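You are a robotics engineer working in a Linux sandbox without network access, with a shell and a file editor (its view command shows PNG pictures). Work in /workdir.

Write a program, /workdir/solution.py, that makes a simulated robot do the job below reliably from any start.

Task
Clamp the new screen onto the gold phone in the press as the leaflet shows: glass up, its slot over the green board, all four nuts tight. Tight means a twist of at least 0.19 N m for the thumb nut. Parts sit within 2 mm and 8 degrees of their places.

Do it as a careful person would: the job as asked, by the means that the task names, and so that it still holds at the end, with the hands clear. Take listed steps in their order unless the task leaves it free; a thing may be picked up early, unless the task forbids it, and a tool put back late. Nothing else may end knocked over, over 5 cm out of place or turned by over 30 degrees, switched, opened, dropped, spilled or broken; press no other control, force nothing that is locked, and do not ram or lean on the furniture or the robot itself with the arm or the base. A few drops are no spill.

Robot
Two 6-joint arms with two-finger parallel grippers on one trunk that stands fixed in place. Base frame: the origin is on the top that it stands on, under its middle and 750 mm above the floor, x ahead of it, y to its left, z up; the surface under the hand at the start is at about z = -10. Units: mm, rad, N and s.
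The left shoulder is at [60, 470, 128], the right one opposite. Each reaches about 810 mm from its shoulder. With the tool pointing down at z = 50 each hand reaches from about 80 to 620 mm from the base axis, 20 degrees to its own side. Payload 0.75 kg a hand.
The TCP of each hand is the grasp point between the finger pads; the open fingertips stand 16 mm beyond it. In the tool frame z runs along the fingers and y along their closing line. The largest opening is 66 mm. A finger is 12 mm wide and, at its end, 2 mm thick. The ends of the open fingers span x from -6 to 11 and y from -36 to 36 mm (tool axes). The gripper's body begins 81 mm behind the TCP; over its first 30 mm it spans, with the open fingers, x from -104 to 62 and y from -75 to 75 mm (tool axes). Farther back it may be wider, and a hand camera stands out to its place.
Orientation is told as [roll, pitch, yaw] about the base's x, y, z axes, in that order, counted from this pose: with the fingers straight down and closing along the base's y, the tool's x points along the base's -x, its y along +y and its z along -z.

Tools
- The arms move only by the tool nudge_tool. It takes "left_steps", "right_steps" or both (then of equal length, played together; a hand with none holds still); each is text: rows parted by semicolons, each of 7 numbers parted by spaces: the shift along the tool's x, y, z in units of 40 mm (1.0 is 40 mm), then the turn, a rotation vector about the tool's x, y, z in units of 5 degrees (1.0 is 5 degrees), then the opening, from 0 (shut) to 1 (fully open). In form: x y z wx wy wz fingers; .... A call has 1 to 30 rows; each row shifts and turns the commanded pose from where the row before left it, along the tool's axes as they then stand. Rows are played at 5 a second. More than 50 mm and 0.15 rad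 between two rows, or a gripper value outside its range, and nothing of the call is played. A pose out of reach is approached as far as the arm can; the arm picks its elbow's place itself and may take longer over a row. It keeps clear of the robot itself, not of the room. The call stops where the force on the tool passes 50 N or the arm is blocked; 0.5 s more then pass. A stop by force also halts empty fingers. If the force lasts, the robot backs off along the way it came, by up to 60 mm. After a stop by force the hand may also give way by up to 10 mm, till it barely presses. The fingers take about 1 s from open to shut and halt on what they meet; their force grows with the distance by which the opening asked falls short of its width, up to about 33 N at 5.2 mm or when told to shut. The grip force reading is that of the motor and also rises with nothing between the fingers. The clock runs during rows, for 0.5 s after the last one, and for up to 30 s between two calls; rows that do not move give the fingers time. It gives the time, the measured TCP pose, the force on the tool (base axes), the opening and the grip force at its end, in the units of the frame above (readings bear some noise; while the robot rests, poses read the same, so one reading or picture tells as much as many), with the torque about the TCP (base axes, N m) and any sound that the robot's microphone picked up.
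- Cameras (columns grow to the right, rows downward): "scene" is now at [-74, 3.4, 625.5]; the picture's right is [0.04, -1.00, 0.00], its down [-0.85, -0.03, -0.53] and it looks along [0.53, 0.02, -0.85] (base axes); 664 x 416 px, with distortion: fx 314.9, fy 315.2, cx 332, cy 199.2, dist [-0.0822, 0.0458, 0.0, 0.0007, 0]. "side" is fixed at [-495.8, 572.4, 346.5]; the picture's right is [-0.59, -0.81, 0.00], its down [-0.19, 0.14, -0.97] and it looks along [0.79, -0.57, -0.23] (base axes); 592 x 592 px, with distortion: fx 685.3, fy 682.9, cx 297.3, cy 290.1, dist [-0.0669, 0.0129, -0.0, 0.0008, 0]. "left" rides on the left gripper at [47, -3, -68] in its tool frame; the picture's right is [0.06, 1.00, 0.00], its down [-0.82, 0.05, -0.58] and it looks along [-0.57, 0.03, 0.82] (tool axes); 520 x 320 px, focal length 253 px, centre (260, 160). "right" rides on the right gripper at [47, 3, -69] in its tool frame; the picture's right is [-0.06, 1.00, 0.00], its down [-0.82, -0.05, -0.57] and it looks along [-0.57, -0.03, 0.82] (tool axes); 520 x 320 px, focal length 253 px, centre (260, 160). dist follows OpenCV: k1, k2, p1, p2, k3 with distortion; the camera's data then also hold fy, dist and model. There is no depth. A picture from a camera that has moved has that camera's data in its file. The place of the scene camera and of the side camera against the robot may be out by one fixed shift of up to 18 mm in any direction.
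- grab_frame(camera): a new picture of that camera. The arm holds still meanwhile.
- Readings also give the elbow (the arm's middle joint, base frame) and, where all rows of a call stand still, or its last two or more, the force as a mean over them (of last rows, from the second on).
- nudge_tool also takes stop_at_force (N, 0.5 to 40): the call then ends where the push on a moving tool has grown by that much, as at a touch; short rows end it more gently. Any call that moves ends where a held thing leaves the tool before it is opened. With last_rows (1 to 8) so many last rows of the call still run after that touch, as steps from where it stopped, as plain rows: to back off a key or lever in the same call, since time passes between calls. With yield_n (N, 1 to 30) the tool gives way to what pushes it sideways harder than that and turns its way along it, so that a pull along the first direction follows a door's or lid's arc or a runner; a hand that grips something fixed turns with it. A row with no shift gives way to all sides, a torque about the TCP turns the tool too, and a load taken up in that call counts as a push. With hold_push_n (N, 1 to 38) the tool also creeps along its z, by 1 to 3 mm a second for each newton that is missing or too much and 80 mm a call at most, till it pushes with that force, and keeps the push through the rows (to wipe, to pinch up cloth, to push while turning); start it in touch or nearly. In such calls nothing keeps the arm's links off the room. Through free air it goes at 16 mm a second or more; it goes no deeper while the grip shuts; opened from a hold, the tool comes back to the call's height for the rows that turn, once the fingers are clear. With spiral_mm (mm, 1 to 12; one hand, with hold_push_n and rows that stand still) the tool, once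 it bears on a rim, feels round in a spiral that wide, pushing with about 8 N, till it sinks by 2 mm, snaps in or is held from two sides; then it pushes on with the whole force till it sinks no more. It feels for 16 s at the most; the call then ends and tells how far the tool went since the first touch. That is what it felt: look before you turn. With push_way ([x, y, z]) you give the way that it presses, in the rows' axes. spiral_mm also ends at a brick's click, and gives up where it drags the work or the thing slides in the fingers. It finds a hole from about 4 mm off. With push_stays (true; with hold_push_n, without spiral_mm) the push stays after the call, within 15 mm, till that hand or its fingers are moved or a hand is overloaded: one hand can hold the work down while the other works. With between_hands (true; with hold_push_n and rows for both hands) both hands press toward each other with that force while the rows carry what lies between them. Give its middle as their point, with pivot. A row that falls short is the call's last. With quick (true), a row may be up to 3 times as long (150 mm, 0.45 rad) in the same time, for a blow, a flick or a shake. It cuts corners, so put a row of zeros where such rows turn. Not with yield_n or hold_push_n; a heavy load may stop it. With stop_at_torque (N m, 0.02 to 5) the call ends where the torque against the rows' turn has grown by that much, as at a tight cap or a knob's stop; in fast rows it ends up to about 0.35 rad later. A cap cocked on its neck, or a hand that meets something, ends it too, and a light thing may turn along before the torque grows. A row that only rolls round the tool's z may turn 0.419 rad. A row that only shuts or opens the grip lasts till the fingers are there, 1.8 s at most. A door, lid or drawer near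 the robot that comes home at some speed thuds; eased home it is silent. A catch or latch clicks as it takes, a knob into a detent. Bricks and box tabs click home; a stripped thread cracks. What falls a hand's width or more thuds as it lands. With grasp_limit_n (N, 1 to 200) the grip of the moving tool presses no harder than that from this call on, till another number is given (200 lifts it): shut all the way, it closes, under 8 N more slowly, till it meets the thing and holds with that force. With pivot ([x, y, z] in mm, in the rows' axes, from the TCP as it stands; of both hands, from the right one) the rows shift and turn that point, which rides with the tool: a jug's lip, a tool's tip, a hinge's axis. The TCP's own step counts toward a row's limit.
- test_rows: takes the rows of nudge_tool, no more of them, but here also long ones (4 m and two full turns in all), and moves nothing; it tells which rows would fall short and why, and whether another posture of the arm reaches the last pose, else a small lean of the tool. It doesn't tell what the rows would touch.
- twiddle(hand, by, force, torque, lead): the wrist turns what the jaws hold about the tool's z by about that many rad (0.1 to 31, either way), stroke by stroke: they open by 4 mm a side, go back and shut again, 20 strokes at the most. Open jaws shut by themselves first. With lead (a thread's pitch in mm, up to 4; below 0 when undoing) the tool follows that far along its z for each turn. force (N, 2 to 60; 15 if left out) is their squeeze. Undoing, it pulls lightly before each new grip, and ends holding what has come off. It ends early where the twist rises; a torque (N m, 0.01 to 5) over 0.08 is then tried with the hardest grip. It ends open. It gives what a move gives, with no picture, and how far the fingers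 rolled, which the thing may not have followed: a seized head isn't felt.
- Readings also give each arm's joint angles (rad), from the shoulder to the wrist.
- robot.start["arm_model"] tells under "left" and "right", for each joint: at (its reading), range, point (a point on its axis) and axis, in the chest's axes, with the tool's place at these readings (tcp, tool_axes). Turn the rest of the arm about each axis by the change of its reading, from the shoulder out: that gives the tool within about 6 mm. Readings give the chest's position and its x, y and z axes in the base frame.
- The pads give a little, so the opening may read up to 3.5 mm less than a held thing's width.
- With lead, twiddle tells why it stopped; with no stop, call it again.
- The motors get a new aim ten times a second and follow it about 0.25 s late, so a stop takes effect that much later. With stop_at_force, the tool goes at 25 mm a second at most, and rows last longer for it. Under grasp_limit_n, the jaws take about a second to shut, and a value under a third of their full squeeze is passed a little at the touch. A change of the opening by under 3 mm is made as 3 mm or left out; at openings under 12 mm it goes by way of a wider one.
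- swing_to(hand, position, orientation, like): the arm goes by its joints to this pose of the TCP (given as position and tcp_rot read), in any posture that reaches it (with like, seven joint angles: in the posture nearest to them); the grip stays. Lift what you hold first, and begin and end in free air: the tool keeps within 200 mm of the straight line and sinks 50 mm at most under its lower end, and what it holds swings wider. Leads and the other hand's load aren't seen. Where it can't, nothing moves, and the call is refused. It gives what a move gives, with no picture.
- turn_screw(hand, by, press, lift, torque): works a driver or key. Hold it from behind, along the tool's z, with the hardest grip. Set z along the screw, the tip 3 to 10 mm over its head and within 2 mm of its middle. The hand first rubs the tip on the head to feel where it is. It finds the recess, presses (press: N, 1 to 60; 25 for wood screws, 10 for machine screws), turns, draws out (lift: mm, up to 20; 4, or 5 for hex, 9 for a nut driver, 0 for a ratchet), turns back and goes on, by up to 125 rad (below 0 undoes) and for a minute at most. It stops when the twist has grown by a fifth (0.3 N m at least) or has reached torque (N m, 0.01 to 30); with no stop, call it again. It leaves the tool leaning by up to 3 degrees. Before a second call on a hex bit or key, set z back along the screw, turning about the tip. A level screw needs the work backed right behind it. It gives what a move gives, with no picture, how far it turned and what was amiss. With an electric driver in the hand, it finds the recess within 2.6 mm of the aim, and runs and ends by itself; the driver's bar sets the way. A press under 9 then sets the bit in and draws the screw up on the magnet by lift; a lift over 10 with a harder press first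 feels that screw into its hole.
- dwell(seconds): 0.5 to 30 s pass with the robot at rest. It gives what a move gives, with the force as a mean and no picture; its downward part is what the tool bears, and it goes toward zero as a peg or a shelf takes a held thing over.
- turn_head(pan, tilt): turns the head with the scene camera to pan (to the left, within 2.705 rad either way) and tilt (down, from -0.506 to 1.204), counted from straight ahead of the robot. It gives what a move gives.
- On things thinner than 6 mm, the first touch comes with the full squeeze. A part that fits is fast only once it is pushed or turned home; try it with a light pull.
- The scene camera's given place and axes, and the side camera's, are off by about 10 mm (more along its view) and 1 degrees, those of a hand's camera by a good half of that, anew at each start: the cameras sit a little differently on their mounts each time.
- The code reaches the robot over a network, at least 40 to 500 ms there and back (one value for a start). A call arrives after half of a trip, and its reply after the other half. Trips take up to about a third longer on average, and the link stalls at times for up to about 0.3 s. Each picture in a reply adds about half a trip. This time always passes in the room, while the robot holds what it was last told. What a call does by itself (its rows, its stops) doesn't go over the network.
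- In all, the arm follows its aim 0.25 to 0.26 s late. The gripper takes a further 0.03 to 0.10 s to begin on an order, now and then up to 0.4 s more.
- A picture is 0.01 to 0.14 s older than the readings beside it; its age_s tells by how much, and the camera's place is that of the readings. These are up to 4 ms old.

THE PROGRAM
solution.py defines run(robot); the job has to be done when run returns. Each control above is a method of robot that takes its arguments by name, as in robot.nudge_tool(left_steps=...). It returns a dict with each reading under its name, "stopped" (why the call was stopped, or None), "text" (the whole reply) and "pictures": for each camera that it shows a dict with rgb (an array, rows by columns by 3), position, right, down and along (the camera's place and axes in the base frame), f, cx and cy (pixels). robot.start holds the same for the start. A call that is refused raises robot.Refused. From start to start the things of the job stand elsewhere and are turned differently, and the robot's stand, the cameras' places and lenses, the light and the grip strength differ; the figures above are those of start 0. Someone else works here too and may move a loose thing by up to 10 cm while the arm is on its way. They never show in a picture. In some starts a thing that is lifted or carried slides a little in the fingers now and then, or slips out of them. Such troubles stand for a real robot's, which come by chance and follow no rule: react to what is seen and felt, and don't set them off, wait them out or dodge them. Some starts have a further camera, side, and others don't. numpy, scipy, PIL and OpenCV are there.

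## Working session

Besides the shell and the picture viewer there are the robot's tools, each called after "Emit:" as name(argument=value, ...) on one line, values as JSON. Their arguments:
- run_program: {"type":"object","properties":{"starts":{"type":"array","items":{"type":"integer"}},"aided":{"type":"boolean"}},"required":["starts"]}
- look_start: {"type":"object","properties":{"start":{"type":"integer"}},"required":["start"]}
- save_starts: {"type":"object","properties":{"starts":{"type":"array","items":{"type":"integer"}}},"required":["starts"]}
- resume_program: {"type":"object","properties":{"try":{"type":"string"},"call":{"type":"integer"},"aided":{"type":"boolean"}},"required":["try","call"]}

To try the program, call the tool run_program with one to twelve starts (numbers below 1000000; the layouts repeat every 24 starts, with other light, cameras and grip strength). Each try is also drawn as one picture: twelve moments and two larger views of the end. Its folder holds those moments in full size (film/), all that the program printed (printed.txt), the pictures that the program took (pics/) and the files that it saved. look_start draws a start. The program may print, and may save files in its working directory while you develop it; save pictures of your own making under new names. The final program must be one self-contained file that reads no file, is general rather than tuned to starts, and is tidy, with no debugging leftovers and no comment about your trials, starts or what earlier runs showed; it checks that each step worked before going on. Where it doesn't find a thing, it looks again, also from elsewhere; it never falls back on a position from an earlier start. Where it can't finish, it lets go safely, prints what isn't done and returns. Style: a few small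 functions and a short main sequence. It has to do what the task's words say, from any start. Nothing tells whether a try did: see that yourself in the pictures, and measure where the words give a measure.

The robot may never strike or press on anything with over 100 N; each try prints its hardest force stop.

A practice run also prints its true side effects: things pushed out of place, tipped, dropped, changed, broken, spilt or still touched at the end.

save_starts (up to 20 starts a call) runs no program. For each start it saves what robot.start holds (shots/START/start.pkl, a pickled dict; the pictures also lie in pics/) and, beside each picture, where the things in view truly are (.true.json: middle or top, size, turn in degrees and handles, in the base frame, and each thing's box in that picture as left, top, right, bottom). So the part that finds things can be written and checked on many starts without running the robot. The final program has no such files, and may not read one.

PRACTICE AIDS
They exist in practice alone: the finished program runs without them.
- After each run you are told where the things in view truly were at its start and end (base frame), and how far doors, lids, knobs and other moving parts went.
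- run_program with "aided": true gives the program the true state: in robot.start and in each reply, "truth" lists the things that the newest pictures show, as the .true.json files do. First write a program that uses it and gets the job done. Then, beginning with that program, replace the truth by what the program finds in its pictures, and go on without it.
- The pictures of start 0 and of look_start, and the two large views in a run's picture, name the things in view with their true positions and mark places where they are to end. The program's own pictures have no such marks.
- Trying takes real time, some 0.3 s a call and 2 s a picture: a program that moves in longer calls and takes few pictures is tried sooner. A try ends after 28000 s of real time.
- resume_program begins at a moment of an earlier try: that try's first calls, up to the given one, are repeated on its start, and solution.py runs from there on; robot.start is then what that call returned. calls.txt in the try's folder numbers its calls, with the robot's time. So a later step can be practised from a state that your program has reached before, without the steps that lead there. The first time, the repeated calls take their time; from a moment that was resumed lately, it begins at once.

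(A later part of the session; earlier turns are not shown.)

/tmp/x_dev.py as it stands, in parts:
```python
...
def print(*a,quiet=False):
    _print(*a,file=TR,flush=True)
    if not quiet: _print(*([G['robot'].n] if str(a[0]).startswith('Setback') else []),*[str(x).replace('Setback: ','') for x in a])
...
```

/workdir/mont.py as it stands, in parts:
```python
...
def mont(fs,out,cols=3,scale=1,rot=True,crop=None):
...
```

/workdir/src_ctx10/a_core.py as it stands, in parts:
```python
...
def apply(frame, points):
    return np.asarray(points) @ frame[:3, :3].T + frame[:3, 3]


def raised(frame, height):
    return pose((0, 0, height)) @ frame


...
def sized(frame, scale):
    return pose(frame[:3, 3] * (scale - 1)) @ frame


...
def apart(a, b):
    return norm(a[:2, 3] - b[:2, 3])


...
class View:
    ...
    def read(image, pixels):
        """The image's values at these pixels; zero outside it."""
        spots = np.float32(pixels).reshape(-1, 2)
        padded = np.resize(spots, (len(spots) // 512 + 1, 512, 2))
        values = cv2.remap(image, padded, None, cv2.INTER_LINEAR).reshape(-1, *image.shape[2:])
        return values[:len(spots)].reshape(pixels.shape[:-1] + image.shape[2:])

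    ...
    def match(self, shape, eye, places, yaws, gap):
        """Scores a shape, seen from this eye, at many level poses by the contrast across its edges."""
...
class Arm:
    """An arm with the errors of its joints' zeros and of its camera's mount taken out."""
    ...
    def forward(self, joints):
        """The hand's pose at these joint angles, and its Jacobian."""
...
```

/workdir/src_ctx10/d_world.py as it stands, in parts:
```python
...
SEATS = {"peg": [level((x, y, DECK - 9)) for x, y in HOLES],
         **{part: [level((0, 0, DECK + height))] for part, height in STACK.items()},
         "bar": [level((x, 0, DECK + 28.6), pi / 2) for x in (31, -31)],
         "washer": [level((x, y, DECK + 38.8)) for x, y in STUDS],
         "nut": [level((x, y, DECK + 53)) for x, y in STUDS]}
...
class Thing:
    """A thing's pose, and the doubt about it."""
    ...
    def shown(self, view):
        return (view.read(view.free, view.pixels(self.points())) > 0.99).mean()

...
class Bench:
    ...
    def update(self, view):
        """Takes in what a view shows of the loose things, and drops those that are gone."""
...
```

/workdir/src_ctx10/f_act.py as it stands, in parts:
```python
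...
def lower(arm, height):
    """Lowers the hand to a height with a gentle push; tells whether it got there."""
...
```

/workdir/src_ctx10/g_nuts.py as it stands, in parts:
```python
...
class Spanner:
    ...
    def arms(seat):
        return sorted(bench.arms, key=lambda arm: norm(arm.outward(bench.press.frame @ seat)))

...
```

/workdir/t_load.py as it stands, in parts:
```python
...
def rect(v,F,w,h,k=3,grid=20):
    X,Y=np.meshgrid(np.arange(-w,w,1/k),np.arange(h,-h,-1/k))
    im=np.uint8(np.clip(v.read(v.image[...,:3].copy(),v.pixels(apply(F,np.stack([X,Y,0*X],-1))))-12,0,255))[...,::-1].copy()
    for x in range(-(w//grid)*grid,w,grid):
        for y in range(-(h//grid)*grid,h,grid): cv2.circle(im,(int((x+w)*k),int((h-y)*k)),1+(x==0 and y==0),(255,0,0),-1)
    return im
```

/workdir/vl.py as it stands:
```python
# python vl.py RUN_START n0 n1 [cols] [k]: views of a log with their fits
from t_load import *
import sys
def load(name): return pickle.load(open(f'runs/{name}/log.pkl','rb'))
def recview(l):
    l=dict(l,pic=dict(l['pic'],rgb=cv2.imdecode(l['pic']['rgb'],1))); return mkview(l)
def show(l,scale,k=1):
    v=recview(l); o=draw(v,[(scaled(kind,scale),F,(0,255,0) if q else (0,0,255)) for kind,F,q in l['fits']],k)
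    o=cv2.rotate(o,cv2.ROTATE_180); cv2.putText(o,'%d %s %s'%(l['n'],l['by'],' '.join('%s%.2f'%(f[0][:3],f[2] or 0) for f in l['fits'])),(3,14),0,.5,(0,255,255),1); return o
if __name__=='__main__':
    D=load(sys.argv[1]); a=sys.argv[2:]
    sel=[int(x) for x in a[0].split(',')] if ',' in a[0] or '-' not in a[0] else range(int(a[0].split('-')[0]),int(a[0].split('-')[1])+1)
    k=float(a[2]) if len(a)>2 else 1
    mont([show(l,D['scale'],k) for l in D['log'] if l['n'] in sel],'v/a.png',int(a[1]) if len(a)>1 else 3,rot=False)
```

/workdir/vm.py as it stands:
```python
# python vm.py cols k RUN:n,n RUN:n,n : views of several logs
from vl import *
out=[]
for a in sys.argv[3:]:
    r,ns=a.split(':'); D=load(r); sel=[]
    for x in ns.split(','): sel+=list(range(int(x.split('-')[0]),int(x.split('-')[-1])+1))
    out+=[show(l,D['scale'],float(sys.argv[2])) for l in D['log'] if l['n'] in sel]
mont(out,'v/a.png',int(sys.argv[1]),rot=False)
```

```bash
cd /workdir
cat > t67.py <<'E'
import glob,re
for f in sorted(glob.glob('runs/0[2-4]*/trace.txt')):
    L=open(f).read().split('\n'); what=None; since=[]
    for i,l in enumerate(L):
        if ' cost ' in l: what=' '.join(l.split()[1:2]); since=[]
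        m=re.match(r'\s+\d+ (move|lower|load|grip) (\S+)',l)
        if m: since.append(m[1][0]+m[2])
        if 'held thing left' in l and 'stopped' in l[:15] or 'not in the hand' in l:
            print(f[5:16],what,re.sub(r'\(.*','',l.strip())[:40],since[-3:],re.sub(' +',' ',L[i+1])[:45] if 'held' in l else '')
E
python t67.py | grep -v "pad Setback"; ./tt 049_start68 396 486 | grep "cost\|TROUBLE\|survey\|step"; grep "cost" runs/049_start68/trace.txt | sed -n 7,12p
```

```text
023_start17 nut !! stopped 715 nudge_tool stopped in row ['mz100.0', 'mz99.5', 'mz79.5']  716 grip 41.9 0.0
023_start17 nut !! stopped 735 nudge_tool stopped in row ['mz102.2', 'mz82.2', 'mz82.5']  736 grip 41.9 0.1
029_start12 screen Looking again: the screen is not in the  ['mz19.4', 'g39.4', 'mz33.9'] 
029_start2/ pad Looking again: the pad is not in the han ['mz12.0', 'g0.0', 'mz71.9'] 
029_start2/ pad Looking again: the pad is not in the han ['mz11.4', 'g0.0', 'mz76.6'] 
029_start2/ pad Looking again: the pad is not in the han ['mz11.5', 'g0.0', 'mz76.6'] 
029_start2/ pad Looking again: the pad is not in the han ['mz11.4', 'g0.0', 'mz76.3'] 
029_start2/ pad Looking again: the pad is not in the han ['mz11.7', 'g0.0', 'mz76.8'] 
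029_start2/ pad Looking again: the pad is not in the han ['mz11.4', 'g0.0', 'mz78.2'] 
029_start2/ pad Not done, since the pad is not in the ha ['mz11.4', 'g0.4', 'mz75.8'] 
029_start3/ pad Looking again: the pad is not in the han ['mz13.1', 'g63.0', 'mz27.4'] 
029_start3/ pad Looking again: the pad is not in the han ['mz13.2', 'g64.3', 'mz27.3'] 
029_start3/ pad Looking again: the pad is not in the han ['mz13.1', 'g59.2', 'mz27.1'] 
029_start3/ pad Looking again: the pad is not in the han ['mz13.2', 'g64.6', 'mz27.3'] 
029_start4/ nut !! stopped 986 nudge_tool stopped in row ['mz100.0', 'mz100.0', 'mz83.5']  986 turn 0.45 roll -1.31 T 0.01 w 0.0 z63.3 
029_start4/ nut !! stopped 1034 nudge_tool stopped in ro ['mz50.1', 'mz100.0', 'mz83.8']  1034 turn 0.72 roll -1.01 T -0.1 w 0.0 z68.9
029_start4/ nut !! stopped 1060 nudge_tool stopped in ro ['mz100.0', 'mz83.5', 'mz84.3']  1060 turn 0.39 roll -1.35 T -0.07 w 0.0 z65.
029_start4/ nut !! stopped 1110 nudge_tool stopped in ro ['mz50.3', 'mz100.0', 'mz83.1']  1110 turn 0.69 roll -1.12 T -0.08 w 0.0 z66.
029_start4/ nut !! stopped 1136 nudge_tool stopped in ro ['mz50.3', 'mz100.0', 'mz82.7']  1136 turn 0.63 roll -1.04 T 0.0 w 0.0 z63.7 
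029_start8/ phone !! stopped 420 nudge_tool stopped in row ['mz45.0', 'mz13.4', 'g55.0']  420 move z24.7 [ 3.2 3. 5.7 0.3 -0.3 -0.1] F
038_start0/ nut !! stopped 904  row 17  ['mz100.0', 'mz100.0', 'mz82.0']  904 turn 4.81 roll -0.32 T -0.12 w 3.3 z66.7
038_start16 screen !! stopped 345  row 25  ['g55.1', 'mz32.4', 'l0.94']  345 move z100.0 [ 2.8 -0.9 -3.3 -0.5 -0.3 -0
038_start2/ screen !! stopped 444  row 5  ['mz45.0', 'mz18.3', 'g53.6']  444 move z33.3 [ 0.6 2.5 2.3 0.7 -0.1 0.1] F
038_start23 bar !! stopped 771  row 5  ['g17.8', 'mz26.5', 'l0.88']  771 move z102.5 [ 26.1 -231.1 -2.1 0.7 -0.2 
042_start28 washer Setback: the washer is not in the hand. ['mz13.1', 'g0.0', 'mz29.5'] 
042_start28 washer Setback: the washer is not in the hand. ['mz13.1', 'g0.0', 'mz31.1'] 
042_start32 plate !! stopped 512  row 9  ['g54.0', 'mz24.2', 'l0.91']  !! note 512 heard: thud
042_start32 nut !! stopped 987  row 6  ['g37.4', 'mz55.2', 'g20.2']  987 turn 4.72 roll -0.66 T 0.04 w 0.0 z55.4 
042_start42 nut !! stopped 1887  row 7  ['g22.8', 'g38.8', 'g22.0']  1887 turn 4.82 roll 0.06 T -0.02 w 0.4 z55.3
049_start40 screen !! stopped 453  row 27  ['g55.2', 'mz32.9', 'l1.00']  453 move z110.0 [ 3.4 1.2 -2.3 -0.6 0.1 0.1]
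049_start61 screen !! stopped 331  row 10  ['g59.2', 'mz33.4', 'l1.00']  331 move z110.0 [ -66.7 -207.6 2.6 0.4 0.1 -
049_start68 phone !! stopped 310  row 6  ['g54.0', 'mz26.2', 'l0.91']  310 move z110.9 [ 157.8 -132.5 2.1 -0.2 -1.3
049_start68 screen Setback: the screen is not in the hand. ['mz14.7', 'g44.2', 'mz29.1'] 
049_start72 toppled !! stopped 637  row 8  ['g10.3', 'mz25.8', 'l0.44']  637 move z128.6 [-152.1 52.4 -35. -44.5 -100
 409 phone [ 378. -146.] q0.88 right (0, 0) cost 14.1 
step 7 screen call 438 t 700
 442 screen [ 370. -209.] q1.00 right (0, 0) cost 4.2 
survey 480 s 0.932 [199.6 16. -7.4] [ 807. -526.] 6.7 scr0.72 14
 481 screen [ 372. -178.] q0.72 right (0, 0) cost 5.3 
   291 phone [ 354. -116.] q0.87 right (0, 0) cost 10.8 
   409 phone [ 378. -146.] q0.88 right (0, 0) cost 14.1 
   442 screen [ 370. -209.] q1.00 right (0, 0) cost 4.2 
   481 screen [ 372. -178.] q0.72 right (0, 0) cost 5.3 
   1066 screen [202.  10.] q0.36 left (0, 0) cost 13.3 
   1241 screen [202.  10.] q0.36 right (0, 0) cost 12.7 
```

```bash
cd /workdir && ./tt 049_start40 453 500 | grep "cost\|TROUBLE\|survey\|step\|refit screen\|load\|grip 5"; rm -f v/a.png; python vm.py 3 1 049_start40:454-460 038_start16:346-349 049_start68:444 049_start41:440-444 049_start61:352-356
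```

```text
 TROUBLE 453 move
step 7 screen call 465 t 813
 467 screen [231. -20.] q0.96 right (0, 0) cost 6.1 
 473 refit screen 0.94 [ 0.5 -0. 0. 0.1 0. 0. ] z22.8
 477 refit screen 0.93 [-0. -0.3 0.2 0.1 0. -0. ] z23.0
 478 grip 55.6 9.9
 480 load 1.00 [-0.9 -0.6 3. ] pitch -0.9
 482 load 1.00 [-1. -0.6 3.1] pitch -0.9
 485 load 0.98 [-1. -0.6 3.1] pitch -0.8
 491 grip 55.6 3.6
 495 refit screen 0.99 [-0.2 -0.7 0.2 0. -0. 0. ] z22.5
step 8 pad call 495 t 869
```

View /workdir/v/a.png

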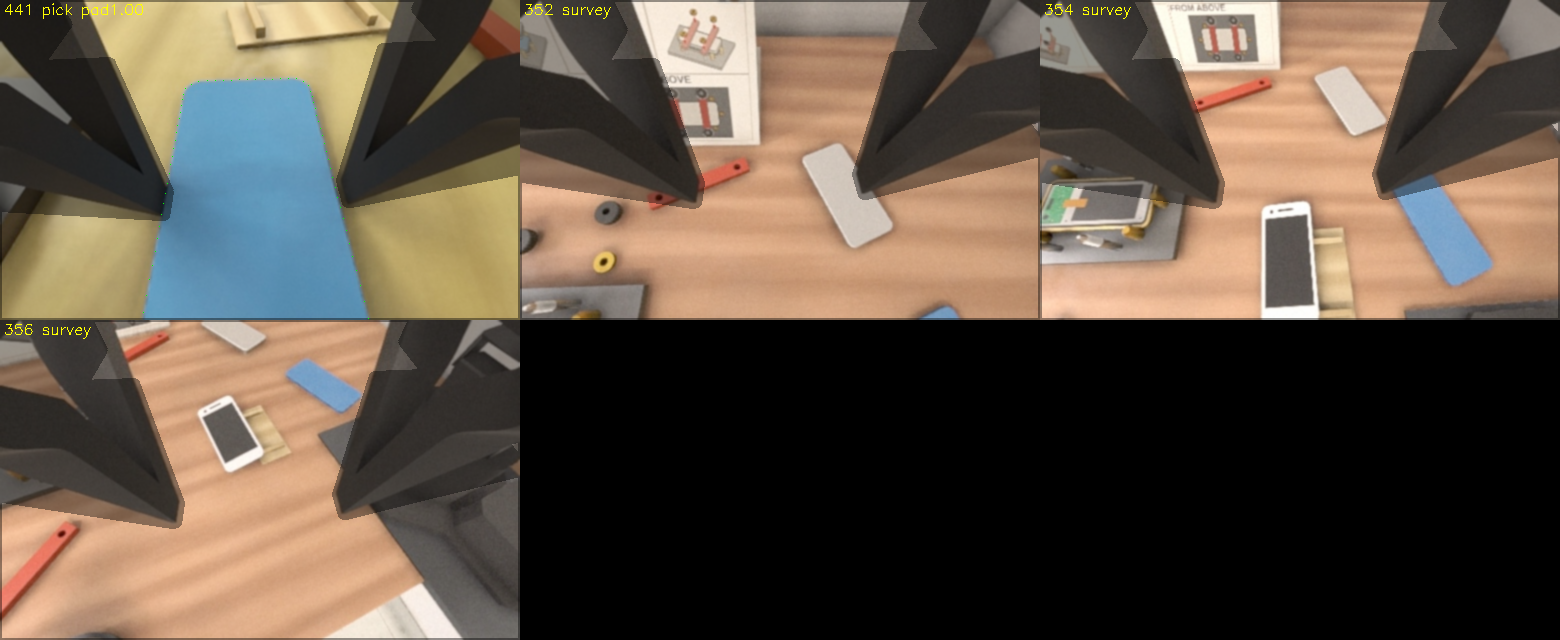

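```bash
cd /workdir && cat > t68.py <<'E'
from vl import *
out=[]
for r in ('049_start41','049_start40'):
    D=load(r); s=D['scale']; C=D['states'][-1]['cradle'][0]
    n0=[S['n'] for S in D['states'] if S['cradle']][0]
    c=[]
    for l in D['log']:
        if l['n']>n0 and l['by']=='survey':
            v=recview(l); t=Thing('cradle',s,C)
            if t.shown(v)>.99: c.append((apart(C,v.camera),l['n'],v))
    d,n,v=min(c,key=lambda x:x[0]); print(r,n,s,apply(inv(C),v.eye))
    for z in (3,11): out.append(rect(v,raised(C,z*s)@np.diag([s,s,1,1]),80,50,3))
D=load('038_start16')
for l in D['log']:
    if 345<l['n']<372 and l['by'] in('find_press','take_stock') and len(out)<6: out.append(show(l,D['scale'],1))
mont(out,'v/a.png',2,rot=False)
E
rm -f v/a.png; python t68.py
```

```text
Traceback (most recent call last):
  File "/workdir/t68.py", line 11, in <module>
    d,n,v=min(c,key=lambda x:x[0]); print(r,n,s,apply(inv(C),v.eye))
          ~~~^^^^^^^^^^^^^^^^^^^^^
ValueError: min() iterable argument is empty
```

View /workdir/v/a.png

```text
The path /workdir/v/a.png does not exist. Please provide a valid path.
```

```bash
cd /workdir && sed -i "s/if t.shown(v)>.99/if t.shown(v)>.7/; s/ and l\['by'\]=='survey'/ and l['n']<n0+450/; s/c.append((apart(C,v.camera),/c.append((apart(C,v.camera)-900*t.shown(v),/" t68.py; python t68.py
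```

```text
049_start41 431 1.0592468740725705 [ -80.01 -198.68  197.47]
049_start40 611 0.9480031319486887 [-155.78   -5.92  306.01]
```

View /workdir/v/a.png

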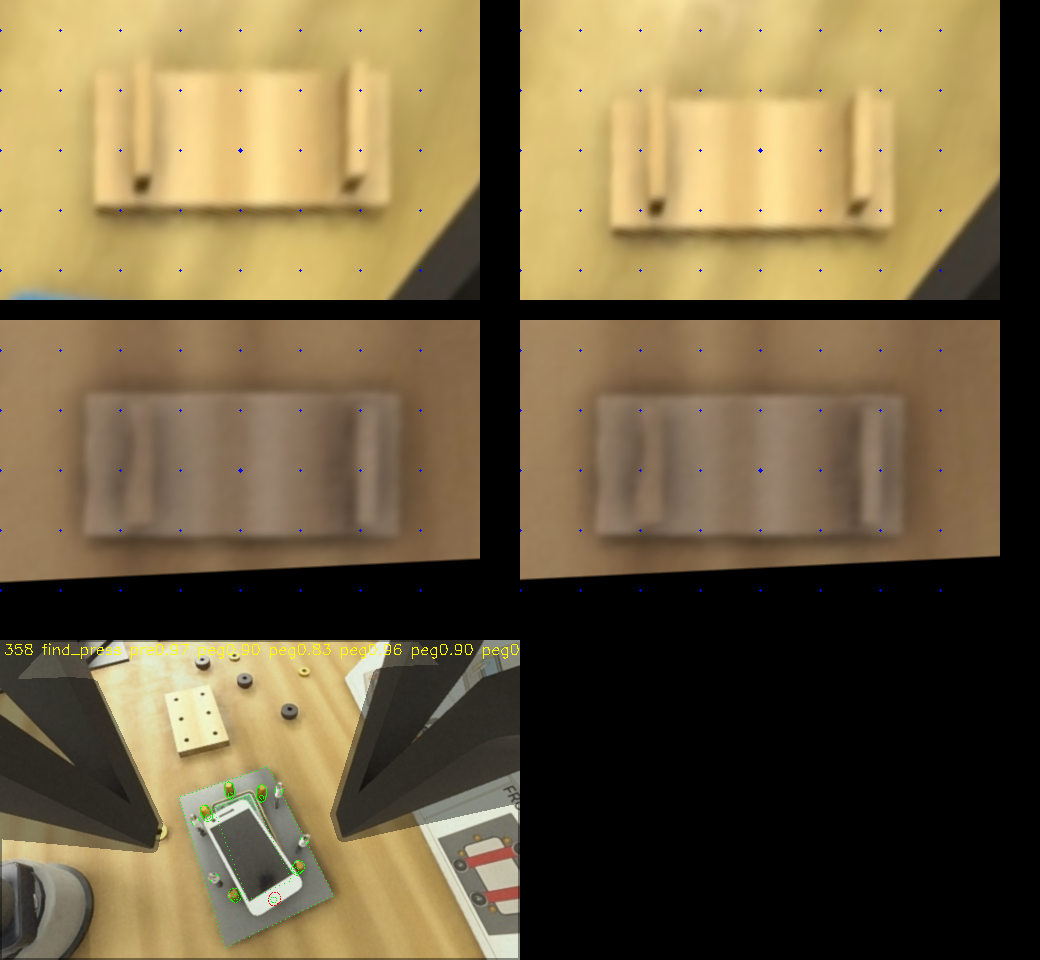

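```bash
cd /workdir
cat > t69.py <<'E'
from vl import *
np.set_printoptions(suppress=True,precision=1,linewidth=200)
rows={}
for r in sys.argv[1:]:
    D=load(r); s=D['scale']; L=D['log']; S=D['states'][-1]; arms={}
    for d in S['arms']:
        a=Arm.__new__(Arm); vars(a).update(d); arms[a.name]=a
    for i,l in enumerate(L):
        if l['by']=='pick' and l['fits'] and l['fits'][0][0]=='screen' and L[i+1]['by']=='look' and l['fits'][0][1][2,3]-S['rest']['table']<5: print('flat screen',r,l['n'],'w',L[i+1]['width'],(inv(l['hand'])@l['fits'][0][1])[:3,3])
        if l['by']=='confirm' and L[i-1]['by']=='look' and l['fits'][-1][0] in ('nut','washer','bar'):
            part=l['fits'][-1][0]; p=L[i-1]; f=dict((k,F) for k,F,q in p['fits']); grip=inv(p['hand'])@f[part]; P=f['press']
            mv=[m for m in D['moves'] if p['n']<m['n']<l['n'] and m['by']=='lower'][-1]; a=arms[p['arm']]
            H=a.forward(mv['j']+a.offsets)[0]
            o=min(((inv(P@sized(x,s))@H@grip)[:3,3] for x in SEATS[part]),key=norm)
            rows.setdefault(part,[]).append((o[2],norm(o[:2]),l['fits'][-1][2]))
for k,v in rows.items():
    v=np.array(v); print(k,len(v),'z',np.percentile(v[:,0],[0,10,50,90]),np.sort(v[:,0])[-5:],'lat',np.percentile(v[:,1],[50,90]),np.sort(v[:,1])[-4:],'failed',v[v[:,2]==0,:2].tolist())
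E
python t69.py 049_start{26,27,40,41,86} 042_start{25,28,29,30,31,32,33,34,35,42,46}
```

```text
Traceback (most recent call last):
  File "/workdir/t69.py", line 12, in <module>
    mv=[m for m in D['moves'] if p['n']<m['n']<l['n'] and m['by']=='lower'][-1]; a=arms[p['arm']]
       ~~~~~~~~~~~~~~~~~~~~~~~~~~~~~~~~~~~~~~~~~~~~~~~~~~~~~~~~~~~~~~~~~~~~^^^^
IndexError: list index out of range
```

```bash
cd /workdir && sed -i "s/mv=\[m for m in D\['moves'\] if p\['n'\]<m\['n'\]<l\['n'\] and m\['by'\]=='lower'\]\[-1\]/mv=[m for m in D['moves'] if m['n']<l['n']][-2]/" t69.py; python t69.py 049_start{26,27,40,41,86} 042_start{25,28,29,30,31,32,33,34,35,42,46}
```

```text
flat screen 042_start29 512 w 54.7 [-3.  -0.6 -2.4]
bar 32 z [-0.2  0.3  1.2  2.4] [ 2.   2.5  2.7 19.  22.6] lat [1.1 2.4] [2.4 2.5 2.5 2.8] failed []
washer 64 z [-1.7 -1.   0.3  1.8] [2.6 2.9 4.9 5.  5.7] lat [1.  1.7] [2.1 2.4 3.2 3.6] failed []
nut 64 z [-2.1 -1.6 -0.6  0.6] [0.7 1.2 1.4 1.6 3. ] lat [0.6 1.2] [1.4 2.1 2.4 3. ] failed [[2.979561929616838, 2.9710781416416645]]
```

```bash
cd /workdir && cat > t70.py <<'E'
# per nut: grips as angle/peak twist (w = hand walked off)
import sys,re,numpy as np
for r in sys.argv[1:]:
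    nuts={}; grips=[]; T=[0,0]; cur=None
    for l in open('runs/%s/trace.txt'%r):
        w=l.replace('[',' ').replace(']',' ').split()
        if len(w)<2: continue
        if w[1]=='turn': T.append(float(w[6])); cur=None
        if w[1]=='swivel':
            if cur is None: cur=[]; grips.append(cur)
            cur.append((float(w[2]),float(w[6])-(T[-1]-T[-2])/2,float(w[10]),float(w[11])))
        if w[1]=='TIGHT':
            G=[np.array(g) for g in grips]; grips=[]
            nuts.setdefault((w[3][0]=='-',w[4][0]=='-'),[]).append(' '.join('%.1f/%.0f'%(g[:,0].sum(),100*g[:,1].max()) for g in G)+('T' if w[2]=='True' else ''))
    print(r)
    for k,v in nuts.items(): print('  ',' | '.join(v))
E
python t70.py 049_start{47,45,39,43}
```

```text
049_start47
   2.7/9 | 1.5/29 1.0/38 0.9/28T
   2.6/14 | 1.2/42T
   2.7/21 | 0.6/26 1.1/32 0.8/36 | 0.6/26 1.0/38 0.9/45 | 0.7/29 0.7/24 0.8/21 2.6/40 | 0.6/36 0.6/30 0.8/38 1.1/45T
   2.2/8 1.9/48 0.6/42 | 0.5/25 0.6/40 0.6/30 0.4/34 1.0/41 0.6/30 0.5/36 1.0/36 | 0.5/22 0.6/34 0.6/37 0.5/29 0.4/38 0.5/27 0.5/28 0.6/30 0.7/23 | 0.5/33 0.6/34 0.5/40 0.7/24 | 0.5/12 0.6/22 0.5/20 0.9/47
049_start45
   2.8/6 | 5.1/28 | 0.6/31 0.8/47 0.2/43T | 0.7/40 0.6/40 0.5/44 0.2/38T
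   2.9/12 | 2.6/12 | 2.6/26 | 0.8/32 0.6/40 0.6/46 | 0.7/40 0.7/38 0.9/40T
   2.7/9 | 2.7/13 | 2.7/12 | 0.9/40 1.0/35 0.7/41T | 0.9/38 0.6/40 0.7/38T
   5.2/8 | 3.9/40 0.6/46T | 0.6/36 2.1/52T
049_start39
   2.9/11 | 2.5/12 2.3/8 | 2.2/10 3.3/11 | 2.9/48T
   2.5/11 | 3.1/9 | 2.3/7 | 2.7/8 | 1.8/16 1.1/2 | 1.9/42T
   2.5/12 | 2.6/8 | 3.0/11 | 2.6/11 | 2.7/9 | 2.5/62T | 0.3/46T
   5.3/12 | 5.1/13 | 5.1/38 | 0.5/45T
049_start43
   1.5/5 1.1/5 | 2.2/9 2.3/7 0.6/6 | 1.5/7 3.4/60T
   2.9/12 | 2.2/12 | 3.1/8 | 2.8/6 | 2.2/46T
   2.8/3 | 1.4/14 1.5/2 | 2.7/10 | 1.2/18 1.2/14 | 2.4/61T
   5.4/5 | 2.3/6 1.4/12 1.4/10
```

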